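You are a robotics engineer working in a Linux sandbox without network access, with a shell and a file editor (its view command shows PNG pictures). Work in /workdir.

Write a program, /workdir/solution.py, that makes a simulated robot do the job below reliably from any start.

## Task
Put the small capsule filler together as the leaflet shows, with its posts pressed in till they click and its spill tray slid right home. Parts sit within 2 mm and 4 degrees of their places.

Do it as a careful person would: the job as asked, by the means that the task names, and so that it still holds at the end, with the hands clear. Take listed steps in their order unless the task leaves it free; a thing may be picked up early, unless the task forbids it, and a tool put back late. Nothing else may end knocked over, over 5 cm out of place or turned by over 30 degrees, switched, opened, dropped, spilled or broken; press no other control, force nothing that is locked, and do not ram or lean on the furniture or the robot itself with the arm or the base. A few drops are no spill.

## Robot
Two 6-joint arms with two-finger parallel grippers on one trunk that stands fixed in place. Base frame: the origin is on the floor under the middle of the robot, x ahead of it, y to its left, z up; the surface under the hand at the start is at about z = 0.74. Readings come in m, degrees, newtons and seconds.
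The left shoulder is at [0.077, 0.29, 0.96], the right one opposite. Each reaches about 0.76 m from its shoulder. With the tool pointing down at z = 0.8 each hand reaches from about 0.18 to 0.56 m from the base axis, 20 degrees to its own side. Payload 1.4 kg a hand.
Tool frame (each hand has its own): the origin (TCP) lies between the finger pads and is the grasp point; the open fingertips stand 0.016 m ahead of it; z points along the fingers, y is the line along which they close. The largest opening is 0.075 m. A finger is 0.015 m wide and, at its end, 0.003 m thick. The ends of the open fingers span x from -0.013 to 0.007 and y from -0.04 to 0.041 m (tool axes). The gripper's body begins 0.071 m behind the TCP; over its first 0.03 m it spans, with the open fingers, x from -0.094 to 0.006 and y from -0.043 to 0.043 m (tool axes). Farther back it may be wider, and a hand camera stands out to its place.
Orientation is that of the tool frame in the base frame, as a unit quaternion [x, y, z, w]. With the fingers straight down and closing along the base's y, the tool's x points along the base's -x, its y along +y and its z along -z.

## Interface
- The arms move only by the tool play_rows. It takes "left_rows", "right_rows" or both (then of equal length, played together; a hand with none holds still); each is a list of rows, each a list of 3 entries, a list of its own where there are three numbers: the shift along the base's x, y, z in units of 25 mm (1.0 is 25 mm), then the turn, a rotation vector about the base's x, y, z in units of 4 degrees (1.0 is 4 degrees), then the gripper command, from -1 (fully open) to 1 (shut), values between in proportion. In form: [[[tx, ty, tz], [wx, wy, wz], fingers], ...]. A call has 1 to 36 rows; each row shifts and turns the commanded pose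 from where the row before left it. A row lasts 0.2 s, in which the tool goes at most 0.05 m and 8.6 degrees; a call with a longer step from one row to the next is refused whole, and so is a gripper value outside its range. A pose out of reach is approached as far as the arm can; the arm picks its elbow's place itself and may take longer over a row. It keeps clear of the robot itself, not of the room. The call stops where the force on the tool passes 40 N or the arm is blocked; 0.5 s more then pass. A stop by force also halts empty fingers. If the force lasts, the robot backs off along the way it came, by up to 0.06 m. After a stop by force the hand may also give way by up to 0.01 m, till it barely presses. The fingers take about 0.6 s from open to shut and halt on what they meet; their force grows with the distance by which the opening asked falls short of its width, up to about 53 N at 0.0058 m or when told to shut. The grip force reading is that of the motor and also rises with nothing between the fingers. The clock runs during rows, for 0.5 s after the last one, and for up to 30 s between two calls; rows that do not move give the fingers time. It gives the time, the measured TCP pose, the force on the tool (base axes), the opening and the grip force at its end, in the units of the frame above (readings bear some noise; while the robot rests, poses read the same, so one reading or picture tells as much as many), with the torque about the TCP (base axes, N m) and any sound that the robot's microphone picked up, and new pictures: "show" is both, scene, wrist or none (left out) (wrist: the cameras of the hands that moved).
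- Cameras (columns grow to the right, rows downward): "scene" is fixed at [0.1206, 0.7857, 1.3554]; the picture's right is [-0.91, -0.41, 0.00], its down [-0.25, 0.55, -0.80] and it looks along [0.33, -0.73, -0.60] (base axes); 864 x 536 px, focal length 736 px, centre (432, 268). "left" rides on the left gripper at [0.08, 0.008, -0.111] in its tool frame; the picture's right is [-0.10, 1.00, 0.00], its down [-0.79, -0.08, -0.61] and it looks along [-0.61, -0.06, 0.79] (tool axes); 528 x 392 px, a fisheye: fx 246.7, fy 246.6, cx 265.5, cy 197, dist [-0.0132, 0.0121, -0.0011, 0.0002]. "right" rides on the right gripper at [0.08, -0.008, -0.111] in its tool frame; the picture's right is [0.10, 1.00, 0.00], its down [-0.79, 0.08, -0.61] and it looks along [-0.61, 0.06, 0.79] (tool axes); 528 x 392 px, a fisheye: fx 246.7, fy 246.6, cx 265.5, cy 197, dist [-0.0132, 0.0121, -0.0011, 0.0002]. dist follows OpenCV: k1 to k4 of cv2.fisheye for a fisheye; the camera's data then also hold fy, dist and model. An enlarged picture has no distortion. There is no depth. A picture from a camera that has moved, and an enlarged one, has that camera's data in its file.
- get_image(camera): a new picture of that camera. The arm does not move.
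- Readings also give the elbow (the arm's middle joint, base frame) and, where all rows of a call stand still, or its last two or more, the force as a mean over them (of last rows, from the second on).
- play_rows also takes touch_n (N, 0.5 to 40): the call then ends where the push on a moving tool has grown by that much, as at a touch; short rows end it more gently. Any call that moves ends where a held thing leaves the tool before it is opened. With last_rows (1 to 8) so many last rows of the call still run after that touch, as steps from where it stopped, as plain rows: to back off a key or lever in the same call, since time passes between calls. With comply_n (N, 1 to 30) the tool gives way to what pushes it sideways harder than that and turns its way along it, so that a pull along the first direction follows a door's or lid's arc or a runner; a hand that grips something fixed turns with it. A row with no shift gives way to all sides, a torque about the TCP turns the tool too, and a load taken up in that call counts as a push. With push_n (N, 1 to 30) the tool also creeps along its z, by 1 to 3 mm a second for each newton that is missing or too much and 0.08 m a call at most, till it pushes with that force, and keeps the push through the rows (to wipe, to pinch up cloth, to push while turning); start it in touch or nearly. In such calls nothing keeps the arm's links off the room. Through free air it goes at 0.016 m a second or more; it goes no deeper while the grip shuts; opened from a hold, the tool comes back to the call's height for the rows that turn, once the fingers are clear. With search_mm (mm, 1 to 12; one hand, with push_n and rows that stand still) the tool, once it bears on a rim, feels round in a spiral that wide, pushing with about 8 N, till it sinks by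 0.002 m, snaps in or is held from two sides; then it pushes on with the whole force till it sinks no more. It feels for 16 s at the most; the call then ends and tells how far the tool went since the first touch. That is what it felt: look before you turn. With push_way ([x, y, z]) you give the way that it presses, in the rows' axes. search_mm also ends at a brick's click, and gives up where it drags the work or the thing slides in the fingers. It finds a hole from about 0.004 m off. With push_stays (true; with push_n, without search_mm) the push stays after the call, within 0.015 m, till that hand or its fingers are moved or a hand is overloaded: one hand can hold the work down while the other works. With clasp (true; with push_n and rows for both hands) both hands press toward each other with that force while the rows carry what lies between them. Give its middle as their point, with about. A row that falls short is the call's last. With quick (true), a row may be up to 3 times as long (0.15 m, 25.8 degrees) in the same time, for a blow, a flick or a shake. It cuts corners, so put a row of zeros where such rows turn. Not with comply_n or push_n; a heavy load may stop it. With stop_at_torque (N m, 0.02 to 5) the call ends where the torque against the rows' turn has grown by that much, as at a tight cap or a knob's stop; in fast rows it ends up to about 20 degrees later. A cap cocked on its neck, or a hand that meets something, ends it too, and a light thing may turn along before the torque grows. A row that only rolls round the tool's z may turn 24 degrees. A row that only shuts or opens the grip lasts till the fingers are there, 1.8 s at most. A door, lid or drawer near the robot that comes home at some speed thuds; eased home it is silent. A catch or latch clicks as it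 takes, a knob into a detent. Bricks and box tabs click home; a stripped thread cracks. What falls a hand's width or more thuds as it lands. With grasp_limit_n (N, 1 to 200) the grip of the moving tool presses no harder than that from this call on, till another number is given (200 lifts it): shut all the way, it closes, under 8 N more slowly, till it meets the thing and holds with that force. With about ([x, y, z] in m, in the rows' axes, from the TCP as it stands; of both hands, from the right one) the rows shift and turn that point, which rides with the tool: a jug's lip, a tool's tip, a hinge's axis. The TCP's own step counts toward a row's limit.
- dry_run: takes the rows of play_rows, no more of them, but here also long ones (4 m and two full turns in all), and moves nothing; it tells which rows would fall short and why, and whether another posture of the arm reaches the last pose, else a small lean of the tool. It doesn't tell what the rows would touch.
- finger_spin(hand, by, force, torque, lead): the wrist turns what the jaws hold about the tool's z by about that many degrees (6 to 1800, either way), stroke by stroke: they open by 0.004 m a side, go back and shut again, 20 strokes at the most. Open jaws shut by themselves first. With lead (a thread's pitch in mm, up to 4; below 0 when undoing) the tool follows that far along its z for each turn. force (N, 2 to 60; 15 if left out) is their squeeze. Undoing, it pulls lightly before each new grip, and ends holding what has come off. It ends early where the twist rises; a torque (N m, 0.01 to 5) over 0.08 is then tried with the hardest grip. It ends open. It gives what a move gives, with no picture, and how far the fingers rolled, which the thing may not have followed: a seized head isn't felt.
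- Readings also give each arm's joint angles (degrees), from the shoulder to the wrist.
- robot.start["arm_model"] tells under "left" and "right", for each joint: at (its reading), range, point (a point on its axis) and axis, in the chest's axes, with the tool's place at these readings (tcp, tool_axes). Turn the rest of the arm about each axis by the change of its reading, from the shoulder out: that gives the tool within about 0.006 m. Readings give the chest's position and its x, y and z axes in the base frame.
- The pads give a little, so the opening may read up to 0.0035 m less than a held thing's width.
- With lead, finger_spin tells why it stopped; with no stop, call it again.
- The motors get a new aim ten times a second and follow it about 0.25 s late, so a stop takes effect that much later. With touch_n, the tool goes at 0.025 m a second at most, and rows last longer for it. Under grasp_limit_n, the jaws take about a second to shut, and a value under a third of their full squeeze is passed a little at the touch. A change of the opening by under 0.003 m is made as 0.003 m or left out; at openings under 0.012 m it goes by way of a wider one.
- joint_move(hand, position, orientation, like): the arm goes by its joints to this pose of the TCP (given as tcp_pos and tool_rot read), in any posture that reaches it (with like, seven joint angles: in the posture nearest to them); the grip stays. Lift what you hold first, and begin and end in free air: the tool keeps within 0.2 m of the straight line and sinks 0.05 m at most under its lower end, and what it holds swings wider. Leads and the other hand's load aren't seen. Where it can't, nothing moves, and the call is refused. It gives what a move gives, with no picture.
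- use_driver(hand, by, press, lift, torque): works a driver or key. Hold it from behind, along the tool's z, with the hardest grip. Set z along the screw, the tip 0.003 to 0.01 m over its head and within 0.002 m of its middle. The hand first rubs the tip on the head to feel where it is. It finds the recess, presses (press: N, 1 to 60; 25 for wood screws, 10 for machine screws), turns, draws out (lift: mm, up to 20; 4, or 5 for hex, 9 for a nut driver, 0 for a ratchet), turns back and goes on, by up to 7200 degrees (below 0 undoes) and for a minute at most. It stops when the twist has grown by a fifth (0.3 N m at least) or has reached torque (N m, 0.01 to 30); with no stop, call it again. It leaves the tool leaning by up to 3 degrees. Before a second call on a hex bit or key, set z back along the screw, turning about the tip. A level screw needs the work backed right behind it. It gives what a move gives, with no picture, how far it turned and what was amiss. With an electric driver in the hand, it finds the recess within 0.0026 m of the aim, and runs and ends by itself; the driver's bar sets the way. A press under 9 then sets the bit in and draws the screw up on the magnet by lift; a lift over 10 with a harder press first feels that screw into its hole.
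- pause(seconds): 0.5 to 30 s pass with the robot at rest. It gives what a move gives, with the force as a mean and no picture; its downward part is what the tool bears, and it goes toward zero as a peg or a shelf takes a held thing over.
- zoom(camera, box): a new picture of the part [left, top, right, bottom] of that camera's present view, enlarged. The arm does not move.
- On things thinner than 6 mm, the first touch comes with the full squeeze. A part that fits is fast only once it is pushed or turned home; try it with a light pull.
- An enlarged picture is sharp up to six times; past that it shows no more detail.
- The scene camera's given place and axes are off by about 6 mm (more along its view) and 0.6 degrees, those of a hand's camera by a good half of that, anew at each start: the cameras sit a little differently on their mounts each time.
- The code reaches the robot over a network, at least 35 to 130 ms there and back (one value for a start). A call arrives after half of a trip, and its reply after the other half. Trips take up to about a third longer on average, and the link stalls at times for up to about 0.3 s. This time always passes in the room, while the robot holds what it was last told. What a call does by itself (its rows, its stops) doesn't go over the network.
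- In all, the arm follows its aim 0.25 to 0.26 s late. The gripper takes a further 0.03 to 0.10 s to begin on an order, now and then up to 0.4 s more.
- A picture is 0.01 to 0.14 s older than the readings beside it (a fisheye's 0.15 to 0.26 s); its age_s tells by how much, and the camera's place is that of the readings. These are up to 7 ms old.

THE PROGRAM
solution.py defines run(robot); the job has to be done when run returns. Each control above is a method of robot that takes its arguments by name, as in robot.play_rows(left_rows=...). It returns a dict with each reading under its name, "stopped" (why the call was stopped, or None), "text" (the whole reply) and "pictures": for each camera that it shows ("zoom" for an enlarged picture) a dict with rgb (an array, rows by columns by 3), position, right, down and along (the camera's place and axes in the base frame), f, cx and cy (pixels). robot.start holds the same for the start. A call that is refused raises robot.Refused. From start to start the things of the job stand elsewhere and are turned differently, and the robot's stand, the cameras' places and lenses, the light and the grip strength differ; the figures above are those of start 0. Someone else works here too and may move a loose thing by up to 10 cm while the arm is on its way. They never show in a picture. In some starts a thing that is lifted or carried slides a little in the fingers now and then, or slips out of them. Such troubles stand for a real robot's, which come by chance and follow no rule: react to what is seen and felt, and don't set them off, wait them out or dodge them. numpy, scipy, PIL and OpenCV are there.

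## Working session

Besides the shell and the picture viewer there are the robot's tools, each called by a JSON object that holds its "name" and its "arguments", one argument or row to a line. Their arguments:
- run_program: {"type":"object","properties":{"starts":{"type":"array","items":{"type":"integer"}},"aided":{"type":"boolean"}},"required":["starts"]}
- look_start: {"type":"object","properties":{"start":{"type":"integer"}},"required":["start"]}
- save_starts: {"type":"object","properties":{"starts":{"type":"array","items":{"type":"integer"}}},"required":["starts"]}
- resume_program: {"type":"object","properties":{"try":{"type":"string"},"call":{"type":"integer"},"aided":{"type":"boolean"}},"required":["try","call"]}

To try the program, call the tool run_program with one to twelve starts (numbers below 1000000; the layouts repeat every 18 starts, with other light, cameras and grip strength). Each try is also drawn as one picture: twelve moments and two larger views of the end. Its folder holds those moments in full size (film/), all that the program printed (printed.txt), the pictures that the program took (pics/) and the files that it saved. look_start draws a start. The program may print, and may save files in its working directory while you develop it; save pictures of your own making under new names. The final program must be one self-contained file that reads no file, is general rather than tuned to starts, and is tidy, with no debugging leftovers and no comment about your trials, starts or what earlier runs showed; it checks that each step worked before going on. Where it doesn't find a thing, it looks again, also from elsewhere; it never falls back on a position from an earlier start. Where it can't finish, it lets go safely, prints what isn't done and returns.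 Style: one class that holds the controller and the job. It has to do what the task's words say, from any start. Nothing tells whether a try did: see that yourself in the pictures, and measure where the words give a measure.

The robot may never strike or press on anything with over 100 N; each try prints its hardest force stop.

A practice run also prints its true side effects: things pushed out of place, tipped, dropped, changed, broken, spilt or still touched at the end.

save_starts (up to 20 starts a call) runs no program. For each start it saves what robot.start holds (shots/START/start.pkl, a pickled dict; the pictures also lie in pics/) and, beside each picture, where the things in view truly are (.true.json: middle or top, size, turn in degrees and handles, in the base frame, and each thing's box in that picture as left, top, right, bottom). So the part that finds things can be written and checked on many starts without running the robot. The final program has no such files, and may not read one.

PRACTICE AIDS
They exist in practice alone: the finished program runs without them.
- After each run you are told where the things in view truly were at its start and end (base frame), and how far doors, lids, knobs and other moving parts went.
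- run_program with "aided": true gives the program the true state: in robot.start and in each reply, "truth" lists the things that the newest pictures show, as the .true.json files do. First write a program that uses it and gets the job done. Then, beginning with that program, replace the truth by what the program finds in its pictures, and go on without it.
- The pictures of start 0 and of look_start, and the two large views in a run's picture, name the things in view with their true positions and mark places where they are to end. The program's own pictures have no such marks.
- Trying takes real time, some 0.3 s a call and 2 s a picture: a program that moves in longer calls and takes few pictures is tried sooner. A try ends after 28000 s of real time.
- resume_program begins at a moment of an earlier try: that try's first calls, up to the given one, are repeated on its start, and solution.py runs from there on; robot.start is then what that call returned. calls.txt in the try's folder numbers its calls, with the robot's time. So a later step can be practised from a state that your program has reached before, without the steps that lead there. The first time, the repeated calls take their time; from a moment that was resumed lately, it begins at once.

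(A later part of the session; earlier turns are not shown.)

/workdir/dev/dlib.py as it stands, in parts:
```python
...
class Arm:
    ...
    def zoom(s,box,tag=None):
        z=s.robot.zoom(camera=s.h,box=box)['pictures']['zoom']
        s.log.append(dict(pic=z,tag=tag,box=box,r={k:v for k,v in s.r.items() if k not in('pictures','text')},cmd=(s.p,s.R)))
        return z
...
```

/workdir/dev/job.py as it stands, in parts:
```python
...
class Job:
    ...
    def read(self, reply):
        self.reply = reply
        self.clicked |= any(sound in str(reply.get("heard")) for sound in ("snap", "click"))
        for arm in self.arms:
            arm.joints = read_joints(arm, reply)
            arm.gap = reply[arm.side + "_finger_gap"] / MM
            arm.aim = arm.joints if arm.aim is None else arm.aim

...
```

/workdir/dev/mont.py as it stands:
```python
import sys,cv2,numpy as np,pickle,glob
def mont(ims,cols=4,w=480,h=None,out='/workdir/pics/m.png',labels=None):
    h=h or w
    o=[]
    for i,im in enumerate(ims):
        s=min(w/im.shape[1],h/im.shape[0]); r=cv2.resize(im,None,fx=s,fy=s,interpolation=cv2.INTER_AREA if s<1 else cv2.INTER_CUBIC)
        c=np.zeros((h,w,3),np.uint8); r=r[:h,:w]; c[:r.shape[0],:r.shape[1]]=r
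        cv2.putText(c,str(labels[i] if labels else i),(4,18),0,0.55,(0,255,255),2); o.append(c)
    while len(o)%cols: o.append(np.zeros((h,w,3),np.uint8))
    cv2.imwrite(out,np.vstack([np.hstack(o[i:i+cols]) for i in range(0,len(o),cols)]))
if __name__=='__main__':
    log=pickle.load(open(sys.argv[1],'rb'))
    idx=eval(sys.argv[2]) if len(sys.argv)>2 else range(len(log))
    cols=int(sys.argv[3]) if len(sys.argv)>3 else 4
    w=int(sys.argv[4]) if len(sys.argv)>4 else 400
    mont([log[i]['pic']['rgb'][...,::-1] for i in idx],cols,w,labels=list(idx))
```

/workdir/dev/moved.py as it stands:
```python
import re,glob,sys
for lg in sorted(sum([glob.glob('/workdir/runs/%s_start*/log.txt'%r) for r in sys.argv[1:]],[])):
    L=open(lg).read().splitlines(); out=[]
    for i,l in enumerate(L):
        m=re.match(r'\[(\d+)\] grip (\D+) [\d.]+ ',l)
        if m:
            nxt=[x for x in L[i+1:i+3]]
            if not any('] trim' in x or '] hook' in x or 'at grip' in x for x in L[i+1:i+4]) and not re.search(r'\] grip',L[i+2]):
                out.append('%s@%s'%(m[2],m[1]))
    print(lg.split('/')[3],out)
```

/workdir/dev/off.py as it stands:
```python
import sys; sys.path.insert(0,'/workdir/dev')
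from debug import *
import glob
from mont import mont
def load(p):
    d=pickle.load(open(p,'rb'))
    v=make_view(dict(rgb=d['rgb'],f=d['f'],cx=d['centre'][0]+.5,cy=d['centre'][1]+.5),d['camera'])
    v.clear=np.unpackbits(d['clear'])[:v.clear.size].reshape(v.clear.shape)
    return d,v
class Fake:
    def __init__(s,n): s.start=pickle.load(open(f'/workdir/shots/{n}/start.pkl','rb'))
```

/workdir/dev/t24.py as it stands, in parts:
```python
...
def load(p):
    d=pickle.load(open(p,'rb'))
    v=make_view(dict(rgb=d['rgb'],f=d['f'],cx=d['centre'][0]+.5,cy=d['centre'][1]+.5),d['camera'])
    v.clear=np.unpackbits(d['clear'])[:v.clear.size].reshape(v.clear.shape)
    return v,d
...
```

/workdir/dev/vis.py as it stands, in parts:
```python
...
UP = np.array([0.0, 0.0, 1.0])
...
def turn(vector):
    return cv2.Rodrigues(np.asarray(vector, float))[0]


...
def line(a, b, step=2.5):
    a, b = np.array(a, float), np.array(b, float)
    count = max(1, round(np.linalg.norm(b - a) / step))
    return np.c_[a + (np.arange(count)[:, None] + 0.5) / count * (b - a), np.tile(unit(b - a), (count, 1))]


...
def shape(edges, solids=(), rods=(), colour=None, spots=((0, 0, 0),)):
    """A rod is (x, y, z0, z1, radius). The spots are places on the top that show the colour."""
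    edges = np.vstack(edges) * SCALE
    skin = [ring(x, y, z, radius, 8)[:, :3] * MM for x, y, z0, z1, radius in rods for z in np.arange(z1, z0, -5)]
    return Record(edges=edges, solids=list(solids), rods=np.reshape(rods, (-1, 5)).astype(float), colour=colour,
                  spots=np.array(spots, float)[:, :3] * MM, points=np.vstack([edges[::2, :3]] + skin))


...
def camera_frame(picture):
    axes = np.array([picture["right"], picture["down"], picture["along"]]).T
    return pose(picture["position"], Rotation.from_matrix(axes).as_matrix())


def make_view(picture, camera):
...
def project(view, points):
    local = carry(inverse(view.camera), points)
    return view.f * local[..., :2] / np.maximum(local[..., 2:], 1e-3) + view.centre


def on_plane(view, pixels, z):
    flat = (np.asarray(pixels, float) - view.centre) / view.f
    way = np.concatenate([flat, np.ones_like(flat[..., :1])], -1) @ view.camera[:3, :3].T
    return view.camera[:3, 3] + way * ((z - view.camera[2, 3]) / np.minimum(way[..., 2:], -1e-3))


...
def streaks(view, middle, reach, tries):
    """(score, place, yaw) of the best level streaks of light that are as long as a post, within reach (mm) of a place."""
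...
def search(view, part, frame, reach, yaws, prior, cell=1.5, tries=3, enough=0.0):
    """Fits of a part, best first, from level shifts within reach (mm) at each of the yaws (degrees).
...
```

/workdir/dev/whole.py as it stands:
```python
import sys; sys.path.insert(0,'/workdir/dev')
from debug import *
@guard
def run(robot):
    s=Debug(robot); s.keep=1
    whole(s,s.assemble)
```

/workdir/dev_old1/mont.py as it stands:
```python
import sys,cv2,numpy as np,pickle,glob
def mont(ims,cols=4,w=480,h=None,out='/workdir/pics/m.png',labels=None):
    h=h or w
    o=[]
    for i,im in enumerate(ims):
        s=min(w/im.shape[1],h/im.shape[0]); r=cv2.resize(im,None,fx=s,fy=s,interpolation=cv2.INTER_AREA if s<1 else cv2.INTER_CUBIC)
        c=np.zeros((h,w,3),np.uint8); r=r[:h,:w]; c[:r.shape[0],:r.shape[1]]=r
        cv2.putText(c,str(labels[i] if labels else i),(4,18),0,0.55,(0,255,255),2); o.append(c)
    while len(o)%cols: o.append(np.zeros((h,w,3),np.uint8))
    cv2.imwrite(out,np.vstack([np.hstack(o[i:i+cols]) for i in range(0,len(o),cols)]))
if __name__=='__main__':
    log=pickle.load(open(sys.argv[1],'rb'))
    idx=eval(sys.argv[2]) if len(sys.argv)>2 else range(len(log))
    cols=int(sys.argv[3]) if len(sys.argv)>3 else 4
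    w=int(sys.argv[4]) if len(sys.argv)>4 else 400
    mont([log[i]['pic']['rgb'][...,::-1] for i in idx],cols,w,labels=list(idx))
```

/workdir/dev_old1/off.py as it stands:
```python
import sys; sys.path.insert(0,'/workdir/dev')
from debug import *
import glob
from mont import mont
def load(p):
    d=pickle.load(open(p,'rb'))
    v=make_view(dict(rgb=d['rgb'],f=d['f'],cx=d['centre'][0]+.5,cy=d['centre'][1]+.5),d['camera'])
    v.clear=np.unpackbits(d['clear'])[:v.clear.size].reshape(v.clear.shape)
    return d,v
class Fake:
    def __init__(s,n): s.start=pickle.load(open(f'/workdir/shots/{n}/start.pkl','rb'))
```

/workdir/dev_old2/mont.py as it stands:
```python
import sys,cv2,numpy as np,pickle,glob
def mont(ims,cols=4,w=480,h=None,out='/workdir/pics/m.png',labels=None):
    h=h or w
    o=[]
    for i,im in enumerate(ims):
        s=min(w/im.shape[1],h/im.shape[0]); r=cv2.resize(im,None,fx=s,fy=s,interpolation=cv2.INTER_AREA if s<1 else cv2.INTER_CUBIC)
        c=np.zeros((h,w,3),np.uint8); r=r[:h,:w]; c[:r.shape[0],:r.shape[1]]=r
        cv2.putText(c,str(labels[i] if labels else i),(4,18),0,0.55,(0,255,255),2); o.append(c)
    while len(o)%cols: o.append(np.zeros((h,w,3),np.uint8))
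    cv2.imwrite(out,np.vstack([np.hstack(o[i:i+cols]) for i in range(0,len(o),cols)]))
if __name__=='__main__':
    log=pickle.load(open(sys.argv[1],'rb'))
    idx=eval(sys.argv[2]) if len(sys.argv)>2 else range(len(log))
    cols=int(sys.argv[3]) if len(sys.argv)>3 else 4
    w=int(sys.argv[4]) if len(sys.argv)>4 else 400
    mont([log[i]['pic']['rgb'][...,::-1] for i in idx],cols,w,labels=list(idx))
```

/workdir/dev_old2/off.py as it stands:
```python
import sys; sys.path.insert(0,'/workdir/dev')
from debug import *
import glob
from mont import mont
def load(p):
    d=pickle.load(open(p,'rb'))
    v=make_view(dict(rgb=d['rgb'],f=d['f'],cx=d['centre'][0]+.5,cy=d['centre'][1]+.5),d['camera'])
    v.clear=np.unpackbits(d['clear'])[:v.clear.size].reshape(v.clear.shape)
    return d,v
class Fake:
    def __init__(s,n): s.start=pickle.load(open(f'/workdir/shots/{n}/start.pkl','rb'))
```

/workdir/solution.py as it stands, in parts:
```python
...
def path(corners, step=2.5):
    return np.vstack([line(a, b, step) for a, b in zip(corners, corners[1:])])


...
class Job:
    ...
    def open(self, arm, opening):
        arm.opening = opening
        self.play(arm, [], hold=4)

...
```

```bash
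cd /workdir; cat dev/shapes.py
```

```text
from vis import *

# ---- the parts (mm, origin at the middle of the underside)

POST_PLACES = [(x, y) for y in (-16, 16) for x in (62, -62)]
BASE_TOP, PIN, COLLAR, POST_LENGTH, SPACER_LENGTH = 16, 10, 3, 67, 18
POST_TOP = BASE_TOP - PIN + POST_LENGTH
TAMPER_PINS, TAMPER_CORNERS = 10, np.array([(x, y, 0) for x in (-42, 42) for y in (-12, 12)]) * MM
TRAY_RIM = (133.5, 138.5)
SOCKET_PLACES, SOCKET_ROW = (-84, -28, 28, 84), 85
FINGERTIP = 13.2


def lattice(xs, ys, z):
    return [(x, y, z) for x in xs for y in ys]


def base_shape():
    lip = [(47.5, -24.3, 22.2), (54.2, -24.3, 22.2), (54.2, 30.8, 22.2), (47.5, 30.8, 22.2), (47.5, -24.3, 22.2)]
    edges = [outline(76, 40, z, 6.3) for z in (1.9, 15)]
    edges += [ring(x, y, BASE_TOP, 5, 20) for x, y in POST_PLACES]
    edges += [mirrored(path(lip)), mirrored(line((54.2, -24.3, BASE_TOP), (54.2, 30.8, BASE_TOP)))]
    edges += [line((-47.5, y, z), (47.5, y, z)) for y in (28.6, 30.8) for z in (BASE_TOP, 19.5)]
    solids = [prism(outline(76, 40, 0, 6.3), 1.9, 15), block((-47.5, 47.5), (28.6, 30.8), (15, 19.5))]
    for side in (1, -1):
        solids += [block((side * x, side * 54.2), (-24.3, 30.8), (z, 22.2)) for x, z in ((47.5, 19.5), (51, 15))]
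    return shape(edges, solids, colour="grey", spots=lattice((-70, -35, 0, 35, 70), (-34, 0, 34), BASE_TOP))


def spill_shape():
    edges = [outline(45.9, 28, 7.5), outline(43.5, 25.6, 7.5), outline(43.5, 25.6, 2.7),
             line((-45.9, 28, 0), (45.9, 28, 0)), mirrored(line((11, -28, 0), (45.9, -28, 0))),
             mirrored(line((45.9, -28, 2.5), (45.9, 28, 2.5)))]
    for z in (0, 2.5):
        edges += [mirrored(path([(45.9, -28, z), (50, -28, z), (50, 24, z), (47, 28, z)])),
                  mirrored(line((11, -28, z), (11, -41.5, z)))]
    edges += [outline(10.75, 5.85, z, 1, -48, 1.5) for z in (0.7, 17.3)]
    edges += [mirrored(line((10.75, y, 2.6), (10.75, y, 17), 1.5)) for y in (-42.15, -53.85)]
    solids = [hull([(side * x, y, z) for side in (1, -1) for x, y in ((50, -28), (50, 24), (47, 28)) for z in (0, 2.5)]),
              block((-11, 11), (-42, -27), (0, 2.5)), block((-10.75, 10.75), (-53.85, -42.15), (0.7, 17.3))]
    for side in (1, -1):
        solids += [block((-45.9, 45.9), (side * 25.6, side * 28), (1, 7.5)), block((side * 43.5, side * 45.9), (-28, 28), (1, 7.5))]
    return shape(edges, solids, colour="orange", spots=lattice((-35, 0, 35), (-18, 18), 5) + lattice((-6, 6), (-35, -42, -49), 5))


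def plate_shape(thickness, colour):
    edges = [outline(72.95, 26.85, z, 5.1) for z in (0.5, thickness - 0.6)]
    edges += [ring(x, y, thickness - 0.6, 4.5, 16) for x, y in POST_PLACES]
    edges += [ring(12 * i - 42, 12 * j, thickness - 0.4, 3.8, 8) for i in range(8) for j in (-1, 0, 1)]
    spots = lattice((-45, -15, 15, 45), (-21, 21), thickness) + lattice((-62, 62), (0,), thickness)
    return shape(edges, [prism(outline(72.95, 26.85, 0, 5.1), 0.5, thickness - 0.6)], colour=colour, spots=spots)


def tamper_shape():
    edges = [outline(49, 18.85, z, step=2) for z in (TAMPER_PINS + 0.2, 14.1)] + [outline(29.3, 6.35, 34, 2, step=4)]
    solids = [block((-49, 49), (-18.85, 18.85), (TAMPER_PINS + 0.2, 14.1)), block((-29.3, 29.3), (-6.35, 6.35), (14, 34))]
    tamper = shape(edges, solids, colour="black", spots=lattice((-42, -15, 15, 42), (-13, 0, 13), 14))
    tamper.points = np.vstack([tamper.points, TAMPER_CORNERS])
    return tamper


def spacer_shape():
    rims = [ring(0, 0, z, radius, 24) for radius in (7, 4.4) for z in (0.5, SPACER_LENGTH - 0.5)]
    return shape(rims, [prism(rims[0], 0.5, SPACER_LENGTH - 0.5)], [(0, 0, 0.5, SPACER_LENGTH - 0.5, 7)], "white", ring(0, 0, SPACER_LENGTH, 5.7, 8))


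def lying_spacer_shape():
    """From the side a spacer shows its bevels, and its colour along the line where its x is up."""
    top = SPACER_LENGTH
    rims = [ring(0, 0, z, radius, 24) for z, radius in ((0, 6.5), (0.5, 7), (top - 0.5, 7), (top, 6.5))]
    bore = [ring(0, 0, z, 4.9, 24) for z in (0, top)]
    return shape(rims + bore, [hull(np.vstack(rims)[:, :3])], [(0, 0, 0.5, top - 0.5, 7)], "white", [(7, 0, z) for z in (3, 7, 11, 15)])


def post_shape():
    shoulder, neck = PIN + COLLAR, POST_LENGTH - 4
    edges = [ring(0, 0, z, 6, 24) for z in (PIN, shoulder)] + [ring(0, 0, POST_LENGTH, 2.15, 12), ring(0, 0, 1, 4, 16)]
    solids = [cylinder(4, shoulder, neck), cylinder(6, PIN, shoulder), cylinder(4, 1, PIN)]
    return shape(edges, solids, [(0, 0, shoulder, neck, 4), (0, 0, 1, PIN, 4)], spots=ring(0, 0, shoulder, 5, 8))


def socket_shape():
    return shape([ring(0, 0, z, 10, 24) for z in (0, PIN)], [cylinder(10, 0, PIN)], [(0, 0, 0, PIN, 10)], spots=[(0, 0, PIN)])


def tray_shape(colour):
    edges = [outline(135, 140, 0, 10, step=6), outline(135, 140, 8, 10, step=6), outline(132, 137, 8, 8, step=6)]
    spots = lattice((-120, 120), (-100, -50, 0, 50, 100), 8) + lattice((-60, 0, 60), (-125, 125), 8)
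    rims = [block(*sides, (0, 8)) for s in (1, -1) for sides in (((s * 132, s * 135), (-135, 135)), ((-130, 130), (s * 137, s * 140)))]
    return shape(edges, [block((-132, 132), (-137, 137), (0, 4))] + rims, colour=colour, spots=spots)


def leaflet_shape():
    """The room that is left to the leaflet, which leans back behind the two trays."""
    corners = [(x + back, y, z) for x, y in ((-28, 250), (28, -220)) for back, z in ((0, 0), (150, 260), (200, 0))]
    return shape([path(corners, 50)], [hull(corners)])


def finger_shape(gap):
    """Both fingers and the gripper's body in the tool's frame, at an opening in mm."""
    levels = [(FINGERTIP, 7, -5.3, 0, 2.7), (FINGERTIP - 27, 6.7, -29, 0.65, 7.6), (FINGERTIP - 66, 6, -80, 3.3, 24.1)]
    edges, solids = [], [block((-94, 9), (-65, 65), (-100, FINGERTIP - 66))]
    for side in (1, -1):
        tip, knee, root = ([(x, side * (gap / 2 + y), z) for x, y in ((front, inner), (front, outer), (back, outer), (back, inner))]
                           for z, front, back, inner, outer in levels)
        edges += [path([tip[1], knee[1], root[1]], 1.5), line(tip[3], knee[3], 1.5), line(tip[0], tip[1], 0.6), line(tip[0], tip[3], 1.5)]
        solids += [hull(tip + knee), hull(knee + root)]
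    return shape(edges, solids, spots=[(7, 0, FINGERTIP)])


def hand_shape(gap):
    """The fingers, the gripper's body and the camera, for keeping them clear of things."""
    hand = finger_shape(gap)
    hand.solids[0] = block((-94, 9), (-62, 62), (-105, -66))
    hand.solids.append(block((70, 106), (-22, 22), (-140, -104)))
    hand.points = np.vstack([hand.points] + [solid.corners for solid in hand.solids])
    return hand


def kind(name, part, good, period=360, rest=np.eye(4), weight=0.2, slack=0.7, grips=()):
    """A sort of thing. good is the share of its edges that proves it, period the turn after which it looks the same
    (0 if round), rest its frame as it lies on a level place, slack how far (degrees) it may tilt there."""
    return Record(name=name, part=name.replace("lying ", "").replace("racked ", ""), shape=part, good=good, period=period,
                  rest=rest, lies=name.startswith("lying"), weight=weight, slack=slack, grips=grips)


def grips(place, width, opening, headings, leans, easiest=8, tip=0, cost=0):
    """Ways to take a thing, with the fingertips down to a place (mm, on the level that it rests on)."""
    return [Record(place=np.array(place) * MM, width=width, opening=opening, heading=yaw, lean=lean,
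                   tip=tip * np.cos(yaw * DEG), cost=cost + abs(lean - easiest) / 20) for yaw in headings for lean in leans]


def all_kinds():
    round_about, both_ways = (0, 30, -30, 60, -60, 90, -90), (0, 180)
    leans, steep = (-8, 0, 8, 16, 24, 32), (-32, -22, 0, 15, 30, 42)
    plate_grips = grips((0, 0, 1.5), 54, 68, both_ways, leans, 4)
    post_grips = grips((0, 0, 44), 8, 22, round_about, (6, 13, 20, 28), 13)
    kinds = [
        kind("post tray", tray_shape("blue"), 0.4, 180),
        kind("plate tray", tray_shape("grey"), 0.4, 180),
        kind("leaflet", leaflet_shape(), 1),
        kind("socket", socket_shape(), 0.5, 0),
        kind("base", base_shape(), 0.4, weight=5, grips=grips((0, -4.5, 5.6), 71, 75, both_ways, leans, tip=8)),
        kind("spill tray", spill_shape(), 0.45, slack=2,
             grips=grips((0, -48, 5), 21.5, 36, (90, -90), leans) + grips((0, -48, 6), 12, 24, both_ways, leans)),
        kind("racked post", joined(socket_shape(), post_shape(), (0, 0, 0)), 0.36, 0, slack=1, grips=post_grips),
        kind("post", post_shape(), 0.36, 0, slack=2, grips=post_grips),
        kind("lying post", post_shape(), 0.36, 360,
             pose((44 * MM, 0, 6.5 * MM), turn((0, -92.3 * DEG, 0))), grips=grips((0, 0, 1), 8, 24, both_ways, steep)),
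        kind("spacer", spacer_shape(), 0.47, 0, grips=grips((0, 0, 7), 14, 28, round_about, (4, 13, 22, 32), 13)),
        kind("lying spacer", lying_spacer_shape(), 0.46, 180,
             pose((9 * MM, 0, 7 * MM), turn((0, -90 * DEG, 0))),
             grips=grips((0, 0, 1.5), 14, 28, both_ways, steep) + grips((0, 0, 4), 14, 24, both_ways, steep, cost=1.5)
             + grips((0, 0, 2), 18, 32, (90, -90), leans, cost=1)),
        kind("blue plate", plate_shape(9, "blue"), 0.48, 180, weight=0.7, slack=1.5, grips=plate_grips),
        kind("yellow plate", plate_shape(9, "yellow"), 0.48, 180, weight=0.7, slack=1.5, grips=plate_grips),
        kind("red plate", plate_shape(12, "red"), 0.48, 180, weight=0.9, slack=1.5, grips=plate_grips),
        kind("tamper", tamper_shape(), 0.5, 180, weight=0.5, slack=4, grips=grips((0, 0, 19), 13, 30, both_ways, leans)),
    ]
    return {each.name: each for each in kinds}
```

```bash
cd /workdir; cat > dev/z.py <<'E'
import sys,glob,cv2,os
sys.path.insert(0,'/workdir/dev')
from mont import mont
# z.py run first last cols w : zoom pictures by call number
d='/workdir/runs/'+sys.argv[1]
calls=[l.split() for l in open(d+'/calls.txt')]; z=[int(c[0]) for c in calls if c[-1] in('zoom',)]
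P=sorted(glob.glob(d+'/pics/*zoom.png'),key=lambda p:int(os.path.basename(p).split('_')[0]))
want=eval(sys.argv[2]); sel=[(n,p) for n,p in zip(z,P) if n in want]
print(len(z),len(P),[n for n,_ in sel])
mont([cv2.imread(p) for _,p in sel],int(sys.argv[3]),int(sys.argv[4]),labels=[n for n,_ in sel])
E
python3 dev/z.py 049_start105 "range(243,297)" 7 240; cp dev/whole.py solution.py
```

```text
250 250 [243, 244, 246, 247, 258, 259, 263, 264, 266, 268, 273, 275, 276, 277, 279, 280, 282, 283, 285, 286, 288, 290, 292, 294, 296]
```

View /workdir/pics/m.png

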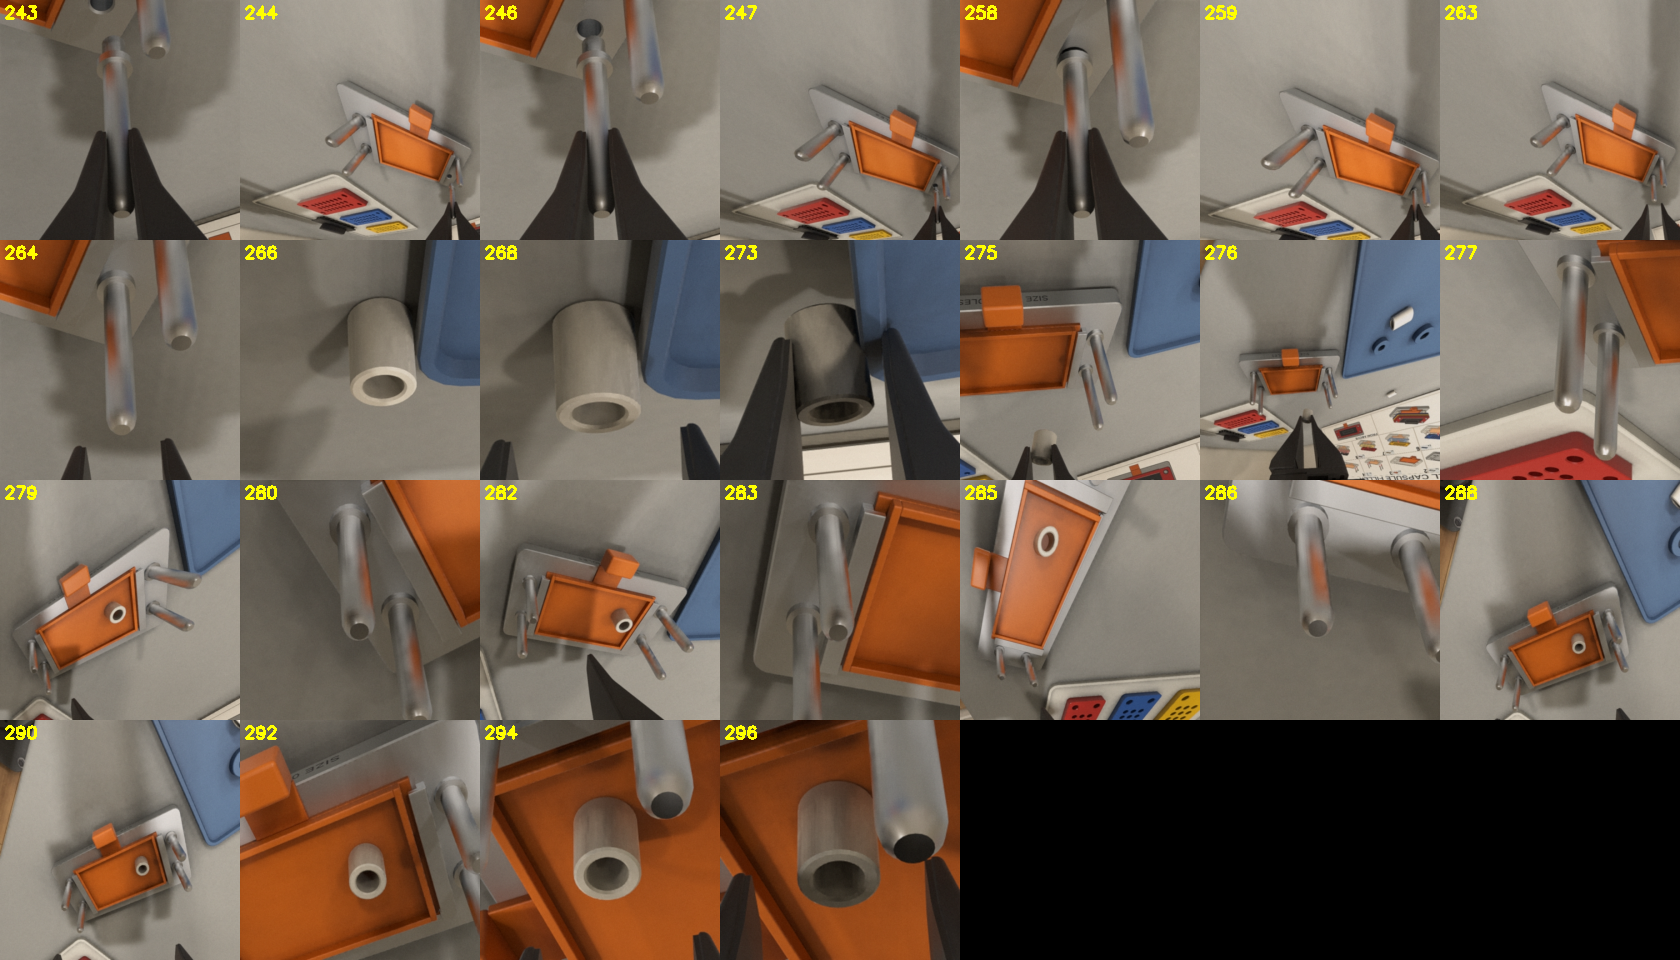

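```bash
cd /workdir; cat runs/0[2-4]*/log.txt | grep -E "\] gap [0-9]" | awk '{print $4, $3}' | sort -n | uniq -c | awk '{a[$2]=a[$2]" "$3"x"$1} END{for(k in a) print k":"a[k]}' | sort -n | cut -c1-400; awk '{t=$2; if (t>380) print}' runs/049_start110/calls.txt | awk 'BEGIN{p=0}{if($2-p>12) printf "[%s:%s +%d] ", $1,int($2),$2-p; p=$2}'; python3 dev/z.py 049_start110 "range(215,330)" 10 190
```

```text
8: 6.2x1 6.3x1 6.4x11 6.5x39 6.6x79 6.7x47 6.8x10
12: 10.7x3 10.8x2 10.9x27 11.0x12 11.1x1
13: 11.9x2 12.0x3 12.1x11 12.2x20 12.3x9
14: 11.5x1 11.8x6 11.9x11 12.0x9 12.1x20 12.2x31 12.3x10 12.4x3 12.5x19 12.6x15 12.7x5 12.8x11 12.9x7 13.0x1
21.5: 21.0x1 21.1x1
54: 0.0x3 52.8x13 52.9x12 53.0x47 53.1x12 53.2x27 53.3x7
71: 71.1x2 71.2x3 71.3x5 71.4x28 71.5x6
[202:380 +380] [536:1167 +12] 264 264 [216, 222, 226, 227, 229, 230, 232, 233, 235, 237, 239, 241, 243, 245, 247, 249, 251, 253, 256, 258, 261, 263, 265, 267, 269, 271, 274, 276, 278, 280, 282, 285, 288, 291, 293, 296, 298, 300, 303, 305, 307, 310, 313, 315, 317, 320, 322, 324, 327, 329]
```

View /workdir/pics/m.png

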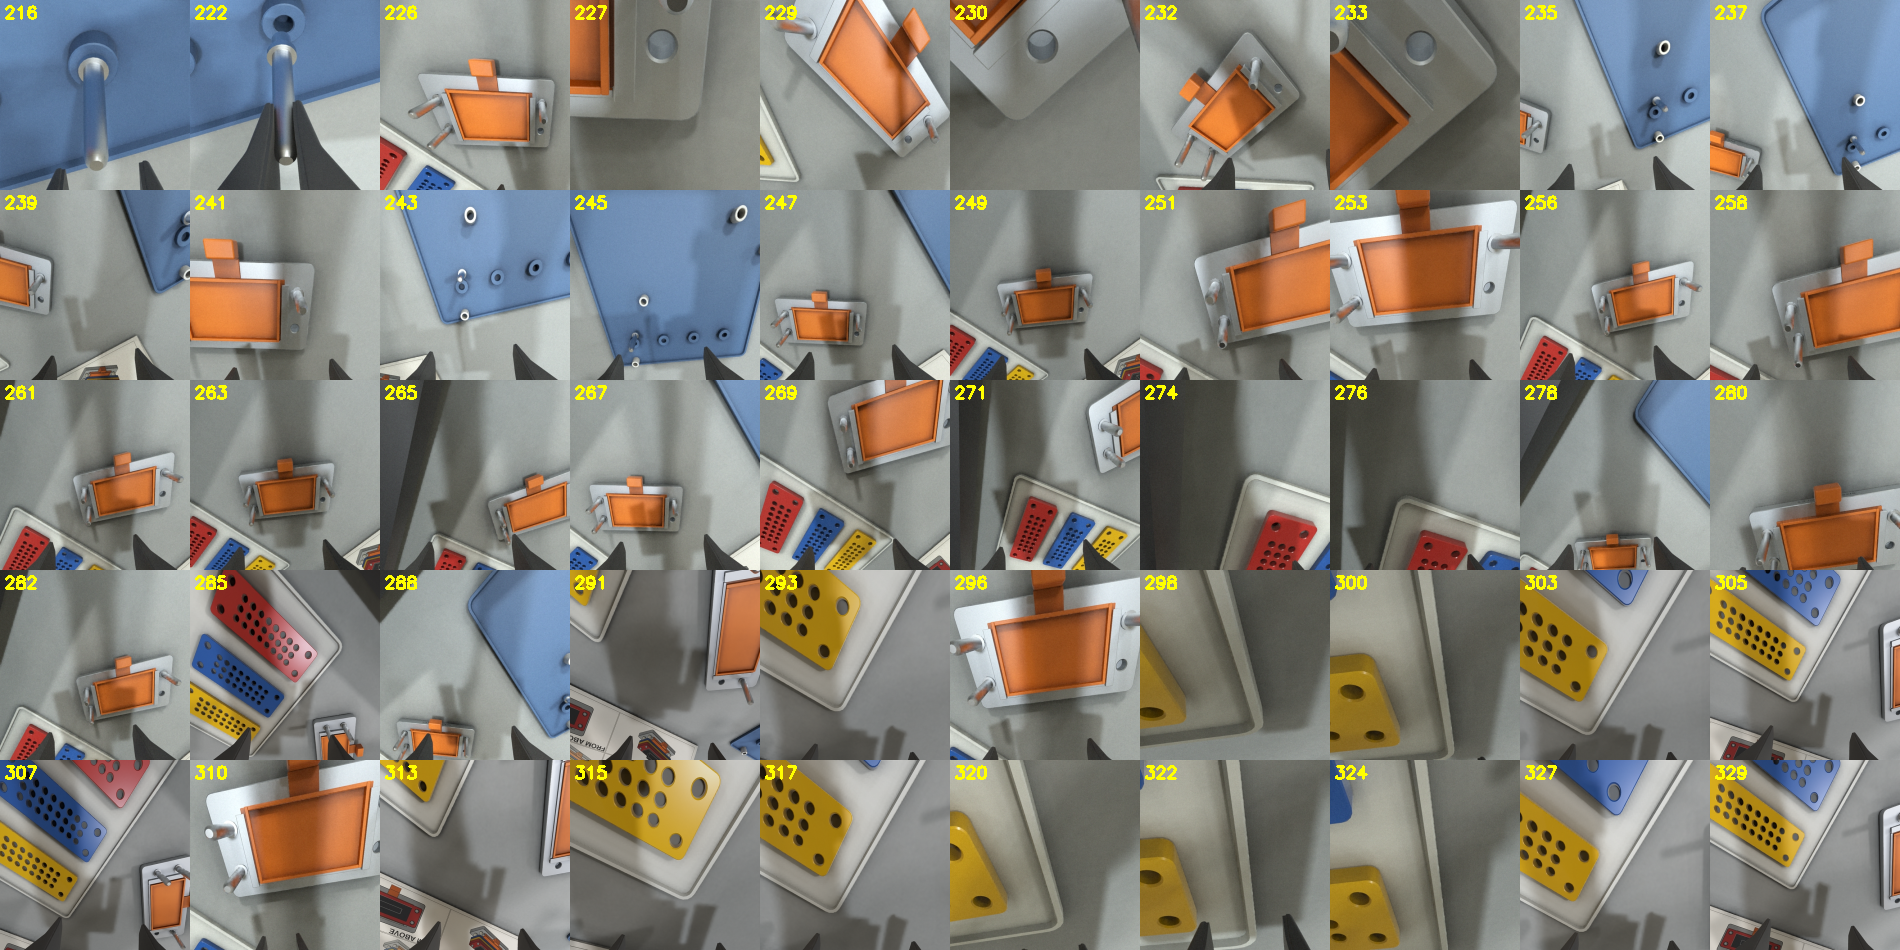

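```bash
cd /workdir; python3 dev/z.py 049_start108 "range(78,150)" 10 190; cp pics/m.png pics/m1.png; python3 dev/z.py 049_start107 "range(330,640,1)" 14 136 | cut -c1-50
```

```text
102 102 [79, 81, 92, 94, 96, 98, 103, 105, 106, 107, 108, 111, 112, 118, 119, 121, 122, 124, 125, 128, 130, 136, 139, 147, 148]
354 354 [331, 333, 335, 338, 340, 342, 344, 346, 3
```

View /workdir/pics/m1.png

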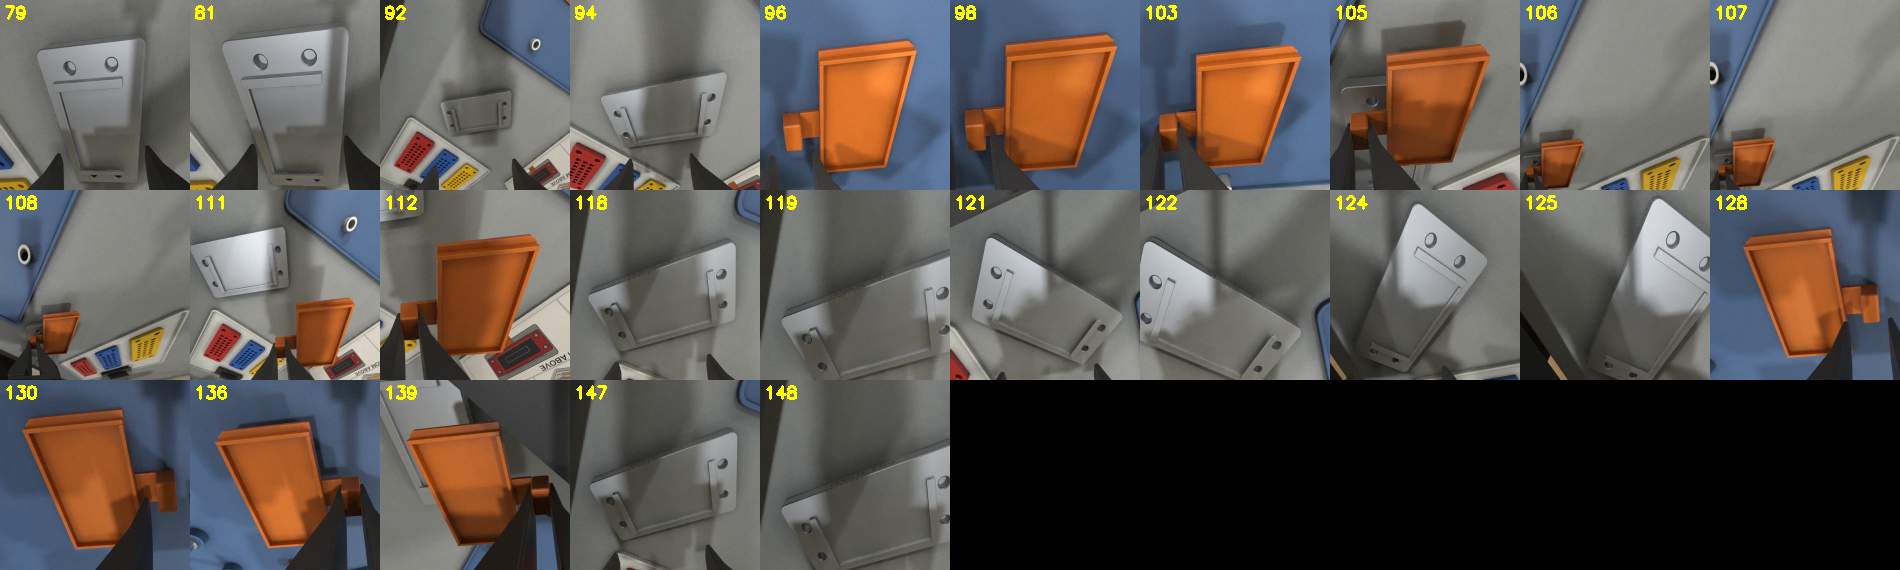

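View /workdir/pics/m.png

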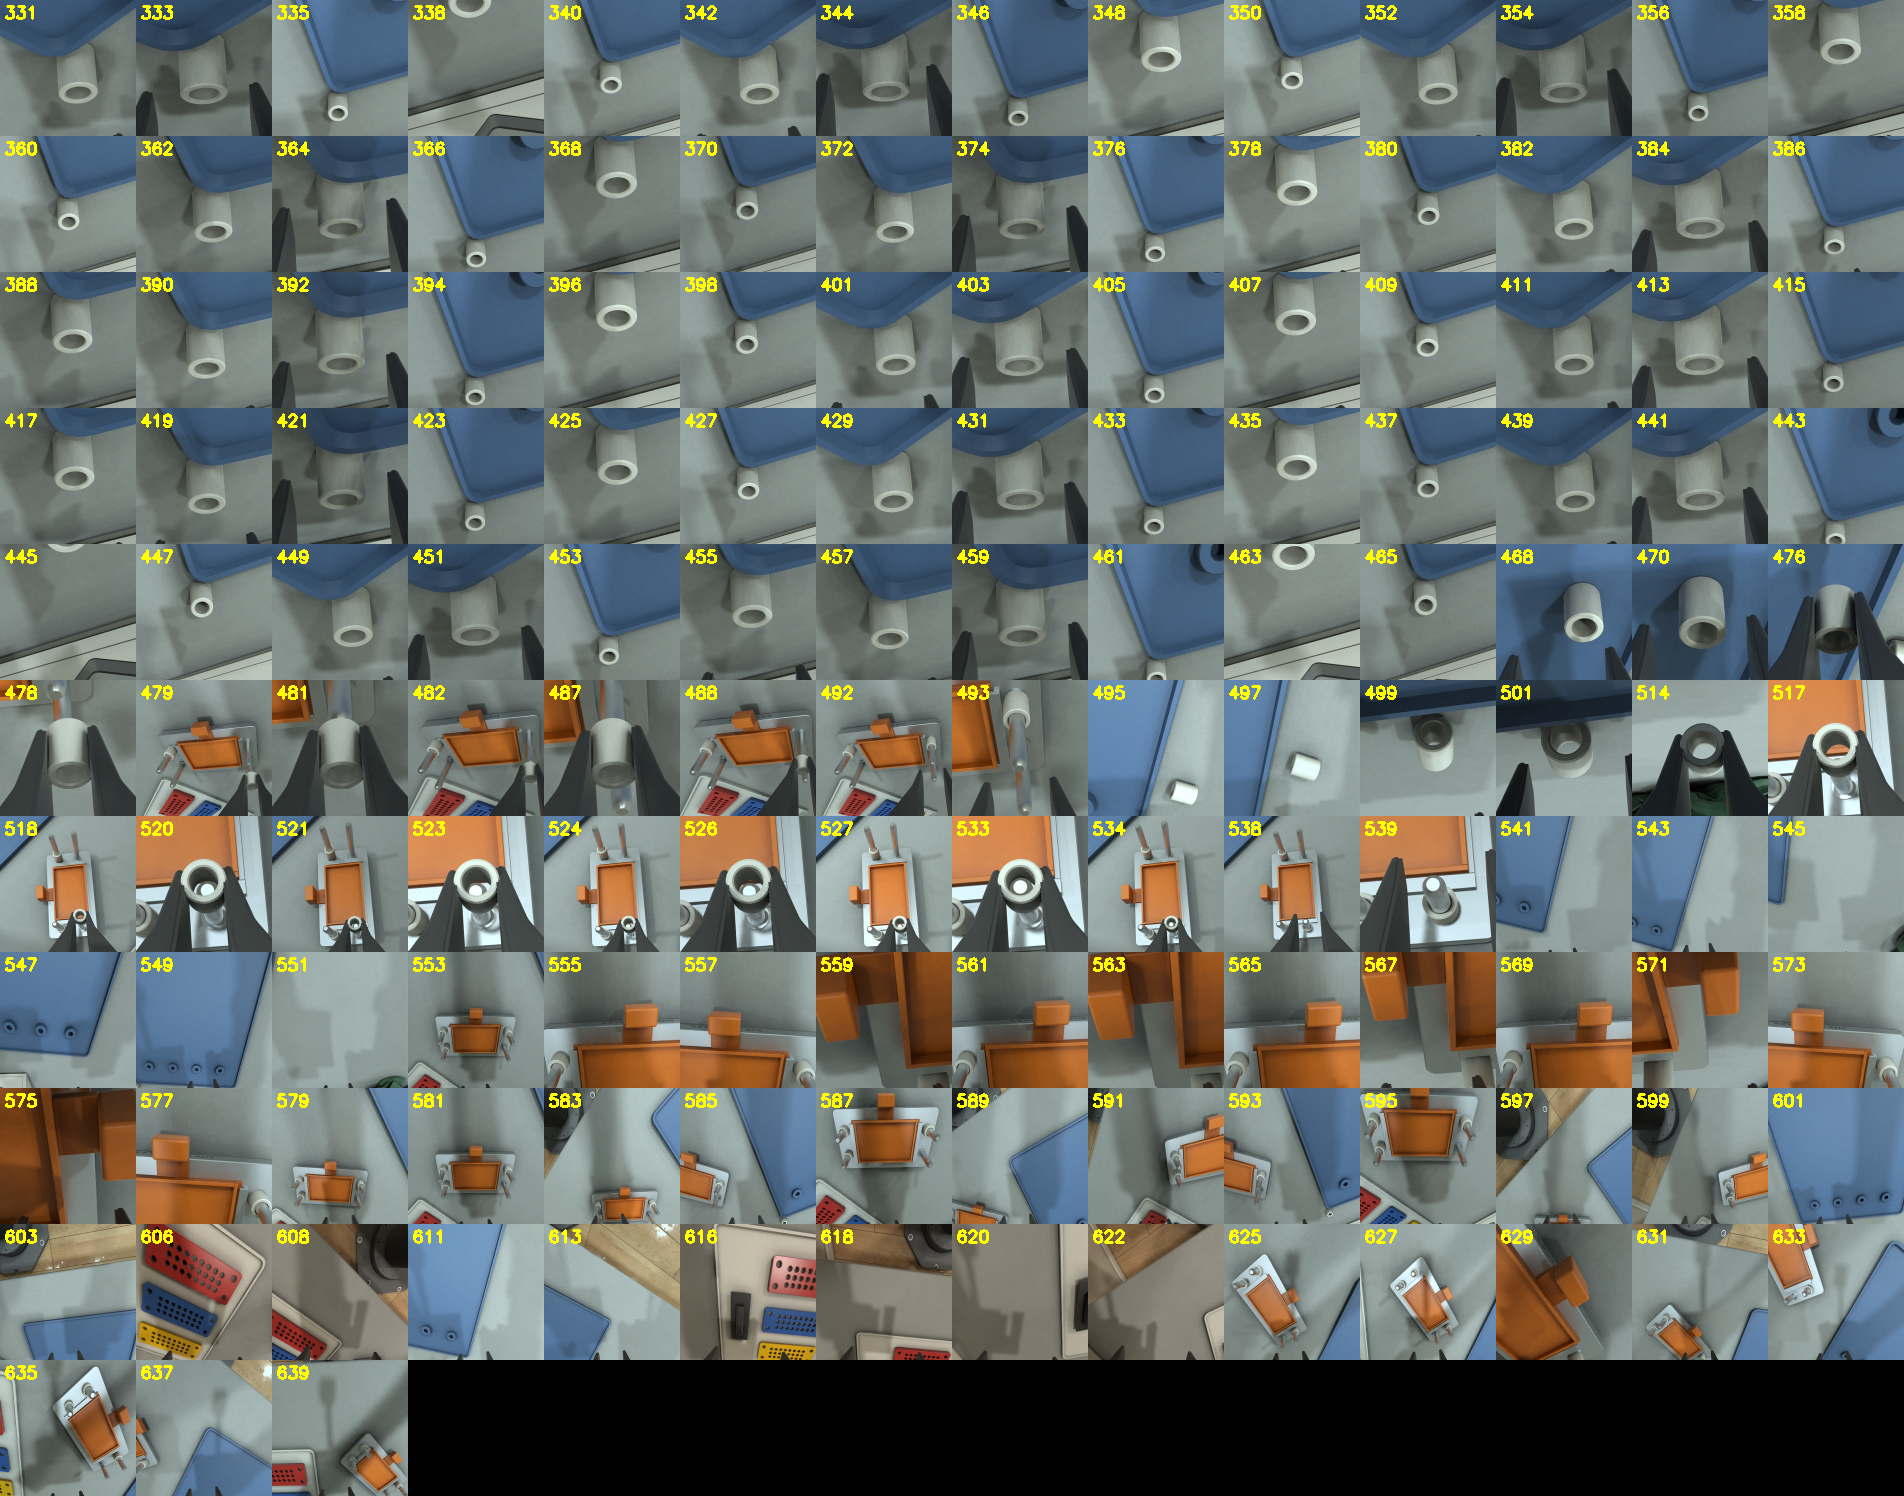

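```bash
cd /workdir; python3 - <<'E'
import re,glob,numpy as np
n=0
for lg in sorted(glob.glob('runs/0[1-4]*_start*/log.txt')):
    last=None; step='?'; L=open(lg).read().splitlines(); n+=any('saved step0' in l for l in L)
    for l in L:
        m=re.search(r'saved (\w+)',l)
        if m: step=m[1]
        m=re.search(r'#\d+ assembly ([\d.]+) \((\S+) (\S+) \S+ yaw (\S+)',l)
        if m and float(m[1])>0.45:
            p=np.array([float(m[2]),float(m[3])]); y=float(m[4])
            if last is not None and np.linalg.norm(p-last[0])>22: print(lg.split('/')[1],step,last[0],p,round(y-last[1]))
            last=(p,y)
print(n)
E
python3 dev/moved.py 031 032 033 034 035 036 037 039 | grep -v "\[\]" | cut -c1-150
```

```text
023_start9 all [344.9 -62.4] [341.4 -84.3] -2
41
032_start12 ['racked post@339', 'racked post@400', 'racked post@412', 'racked post@526', 'racked post@532', 'racked post@600', 'racked post@662', 'rac
032_start13 ['tamper@604']
034_start10 ['tamper@436']
034_start5 ['tamper@454']
034_start6 ['spill tray@95']
034_start7 ['spacer@285', 'lying spacer@392', 'lying spacer@412', 'lying spacer@416', 'lying spacer@430', 'lying spacer@440', 'lying spacer@444', 'lyi
035_start10 ['tamper@436', 'tamper@440']
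036_start10 ['tamper@436']
037_start20 ['yellow plate@384']
037_start28 ['tamper@452']
037_start30 ['spacer@239']
037_start45 ['spacer@291']
037_start46 ['tamper@452']
039_start42 ['spacer@288']
```

```bash
cd /workdir; grep -l streak dev/t*.py; cat dev/t24.py dev/t25.py | cut -c1-220; grep -c "lying post" runs/0[3-4]*/log.txt | grep -v ":0"
```

```text
dev/t19.py
from debug import *
import glob,re
K=all_kinds()
def load(p):
    d=pickle.load(open(p,'rb'))
    v=make_view(dict(rgb=d['rgb'],f=d['f'],cx=d['centre'][0]+.5,cy=d['centre'][1]+.5),d['camera'])
    v.clear=np.unpackbits(d['clear'])[:v.clear.size].reshape(v.clear.shape)
    return v,d
if __name__=='__main__':
  for lg in sorted(glob.glob('/workdir/runs/03[4-9]_start*/log.txt')):
    for l in open(lg):
        m=re.search(r'#(\d+) lying spacer ([\d.]+).* f(\d+) x',l)
        if m and float(m[2])>0.42 and (int(m[3])>600 or '039' in lg or 'start35' in lg):
            p=lg[:-7]+'dbg/%03d.pkl'%int(m[1])
            if not os.path.exists(p): continue
            v,d=load(p)
            print(lg.split('/')[3],m[1],m[2],'f',m[3],'weak %.2f'%weakest_side(v,K['lying spacer'].shape,d['frame']),show(d['frame']))
from t24 import *
import json
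def pic(f):
    d=json.load(open(f+'.json')); d['rgb']=cv2.imread(f+'.png')[...,::-1].copy()
    return make_view(d,camera_frame(d))
v=pic('/workdir/runs/038_start47/pics/315_zoom')
sort=K['lying spacer']
for z in (0.735,0.740,0.744,0.75,0.7586):
    c=on_plane(v,(270,290),z)
    fits=search(v,sort.shape,pose(c)@sort.rest,30,range(0,180,int(120/size_of(sort.shape)[1])+1),spread(8,2.5,.7,5),0.7,4,0.64)
    print(z,[(round(f.score,2),round(weakest_side(v,sort.shape,f.frame),2),show(f.frame)) for f in fits[:2]])
runs/030_start10/log.txt:227
runs/030_start4/log.txt:50
runs/032_start12/log.txt:450
runs/032_start13/log.txt:1
```

```bash
cd /workdir; cat dev/t19.py | cut -c1-240; grep -h DROPPED runs/030_start{10,4}/log.txt runs/032_start1{2,3}/log.txt | grep post | cut -c1-200; ls runs/032_start12/dbg/*.pkl | wc -l;  ls runs/030_start10/dbg/*.pkl | wc -l; grep -l "lying post" runs/*/log.txt
```

```text
from off import *
P=np.array((0.261,-0.034,0.755)); ims=[];lab=[]
for p in sorted(glob.glob('/workdir/runs/032_start12/dbg/*.pkl'))[85:300]:
    d,v=load(p)
    if d['name']!='lying post': continue
    q=project(v,P)
    if not(60<q[0]<470 and 60<q[1]<v.rgb.shape[0]-60): continue
    masked=max([s[0] for s in streaks(v,P-UP*.005,25,2)])
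    v.clear[3:-3,3:-3]=1
    S=streaks(v,P-UP*.005,25,2); lab.append('%s %.2f %.2f'%(p[-7:-4],masked,S[0][0])); q=q.astype(int).clip(90,438); ims.append(v.rgb[q[1]-90:q[1]+90,q[0]-90:q[0]+90,::-1].copy())
mont(ims[:16],8,240,labels=lab)
[207] DROPPED post from (461.0 323.0 766.3 yaw 3.5 tilt 0.5) {((0.463, 0.319, 0.778), -93.0, 4)}
[256] DROPPED post from (454.3 434.2 742.2 yaw 19.7 tilt 1.3) {((0.491, 0.411, 0.751), -89.0, 87)}
[214] DROPPED post from (518.7 276.7 767.4 yaw -2.0 tilt 0.7) {((0.445, 0.133, 0.745), -73.0, 92)}
[175] DROPPED post from (445.2 238.1 764.5 yaw -8.1 tilt 0.5) {((0.261, -0.034, 0.755), 14.0, 111)}
[251] DROPPED post from (430.0 350.3 764.6 yaw 8.8 tilt 0.9) {((0.453, 0.273, 0.749), -83.0, 92), ((0.261, -0.034, 0.755), 14.0, 111)}
[358] DROPPED post from (417.9 403.8 764.5 yaw 17.3 tilt 1.3) {((0.261, -0.034, 0.755), 14.0, 111)}
[208] DROPPED post from (518.2 354.7 741.2 yaw 5.6 tilt 0.9) set()
918
556
runs/023_start3/log.txt
runs/030_start10/log.txt
runs/030_start4/log.txt
runs/032_start12/log.txt
runs/032_start13/log.txt
```

```bash
cd /workdir; cat > dev/t26.py <<'E'
from t24 import *
from mont import mont
import json,vis
def pic(f):
    d=json.load(open(f[:-4]+'.json')); d['rgb']=cv2.imread(f)[...,::-1].copy()
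    return make_view(d,camera_frame(d))
d='/workdir/runs/049_start110'
calls=[l.split() for l in open(d+'/calls.txt')]; z=[int(c[0]) for c in calls if c[-1]=='zoom']
P=dict(zip(z,sorted(glob.glob(d+'/pics/*zoom.png'),key=lambda p:int(os.path.basename(p).split('_')[0]))))
if __name__=='__main__':
  ims=[];lab=[]
  for n in (269,271,274,276,293,298,300,303,305,315,320,322):
    v=pic(P[n]); c=on_plane(v,np.array(v.rgb.shape[1::-1])/2,0.748); reach=120 if v.f<700 and n in(269,271,305) else 30
    S=streaks(v,c,reach,3); im=v.rgb[...,::-1].copy()
    for s,p,y in S:
        if s>0.2:
            a=project(v,p+np.outer((-.0315,.0315),turn(UP*y)[:,0])).astype(int); cv2.line(im,tuple(a[0].tolist()),tuple(a[1].tolist()),(0,0,255),1)
    ims.append(im);lab.append('%d '%n+' '.join('%.2f'%s[0] for s in S))
  mont(ims,6,300,labels=lab)
E
cd dev; python3 t26.py
```

```text
(no output)
```

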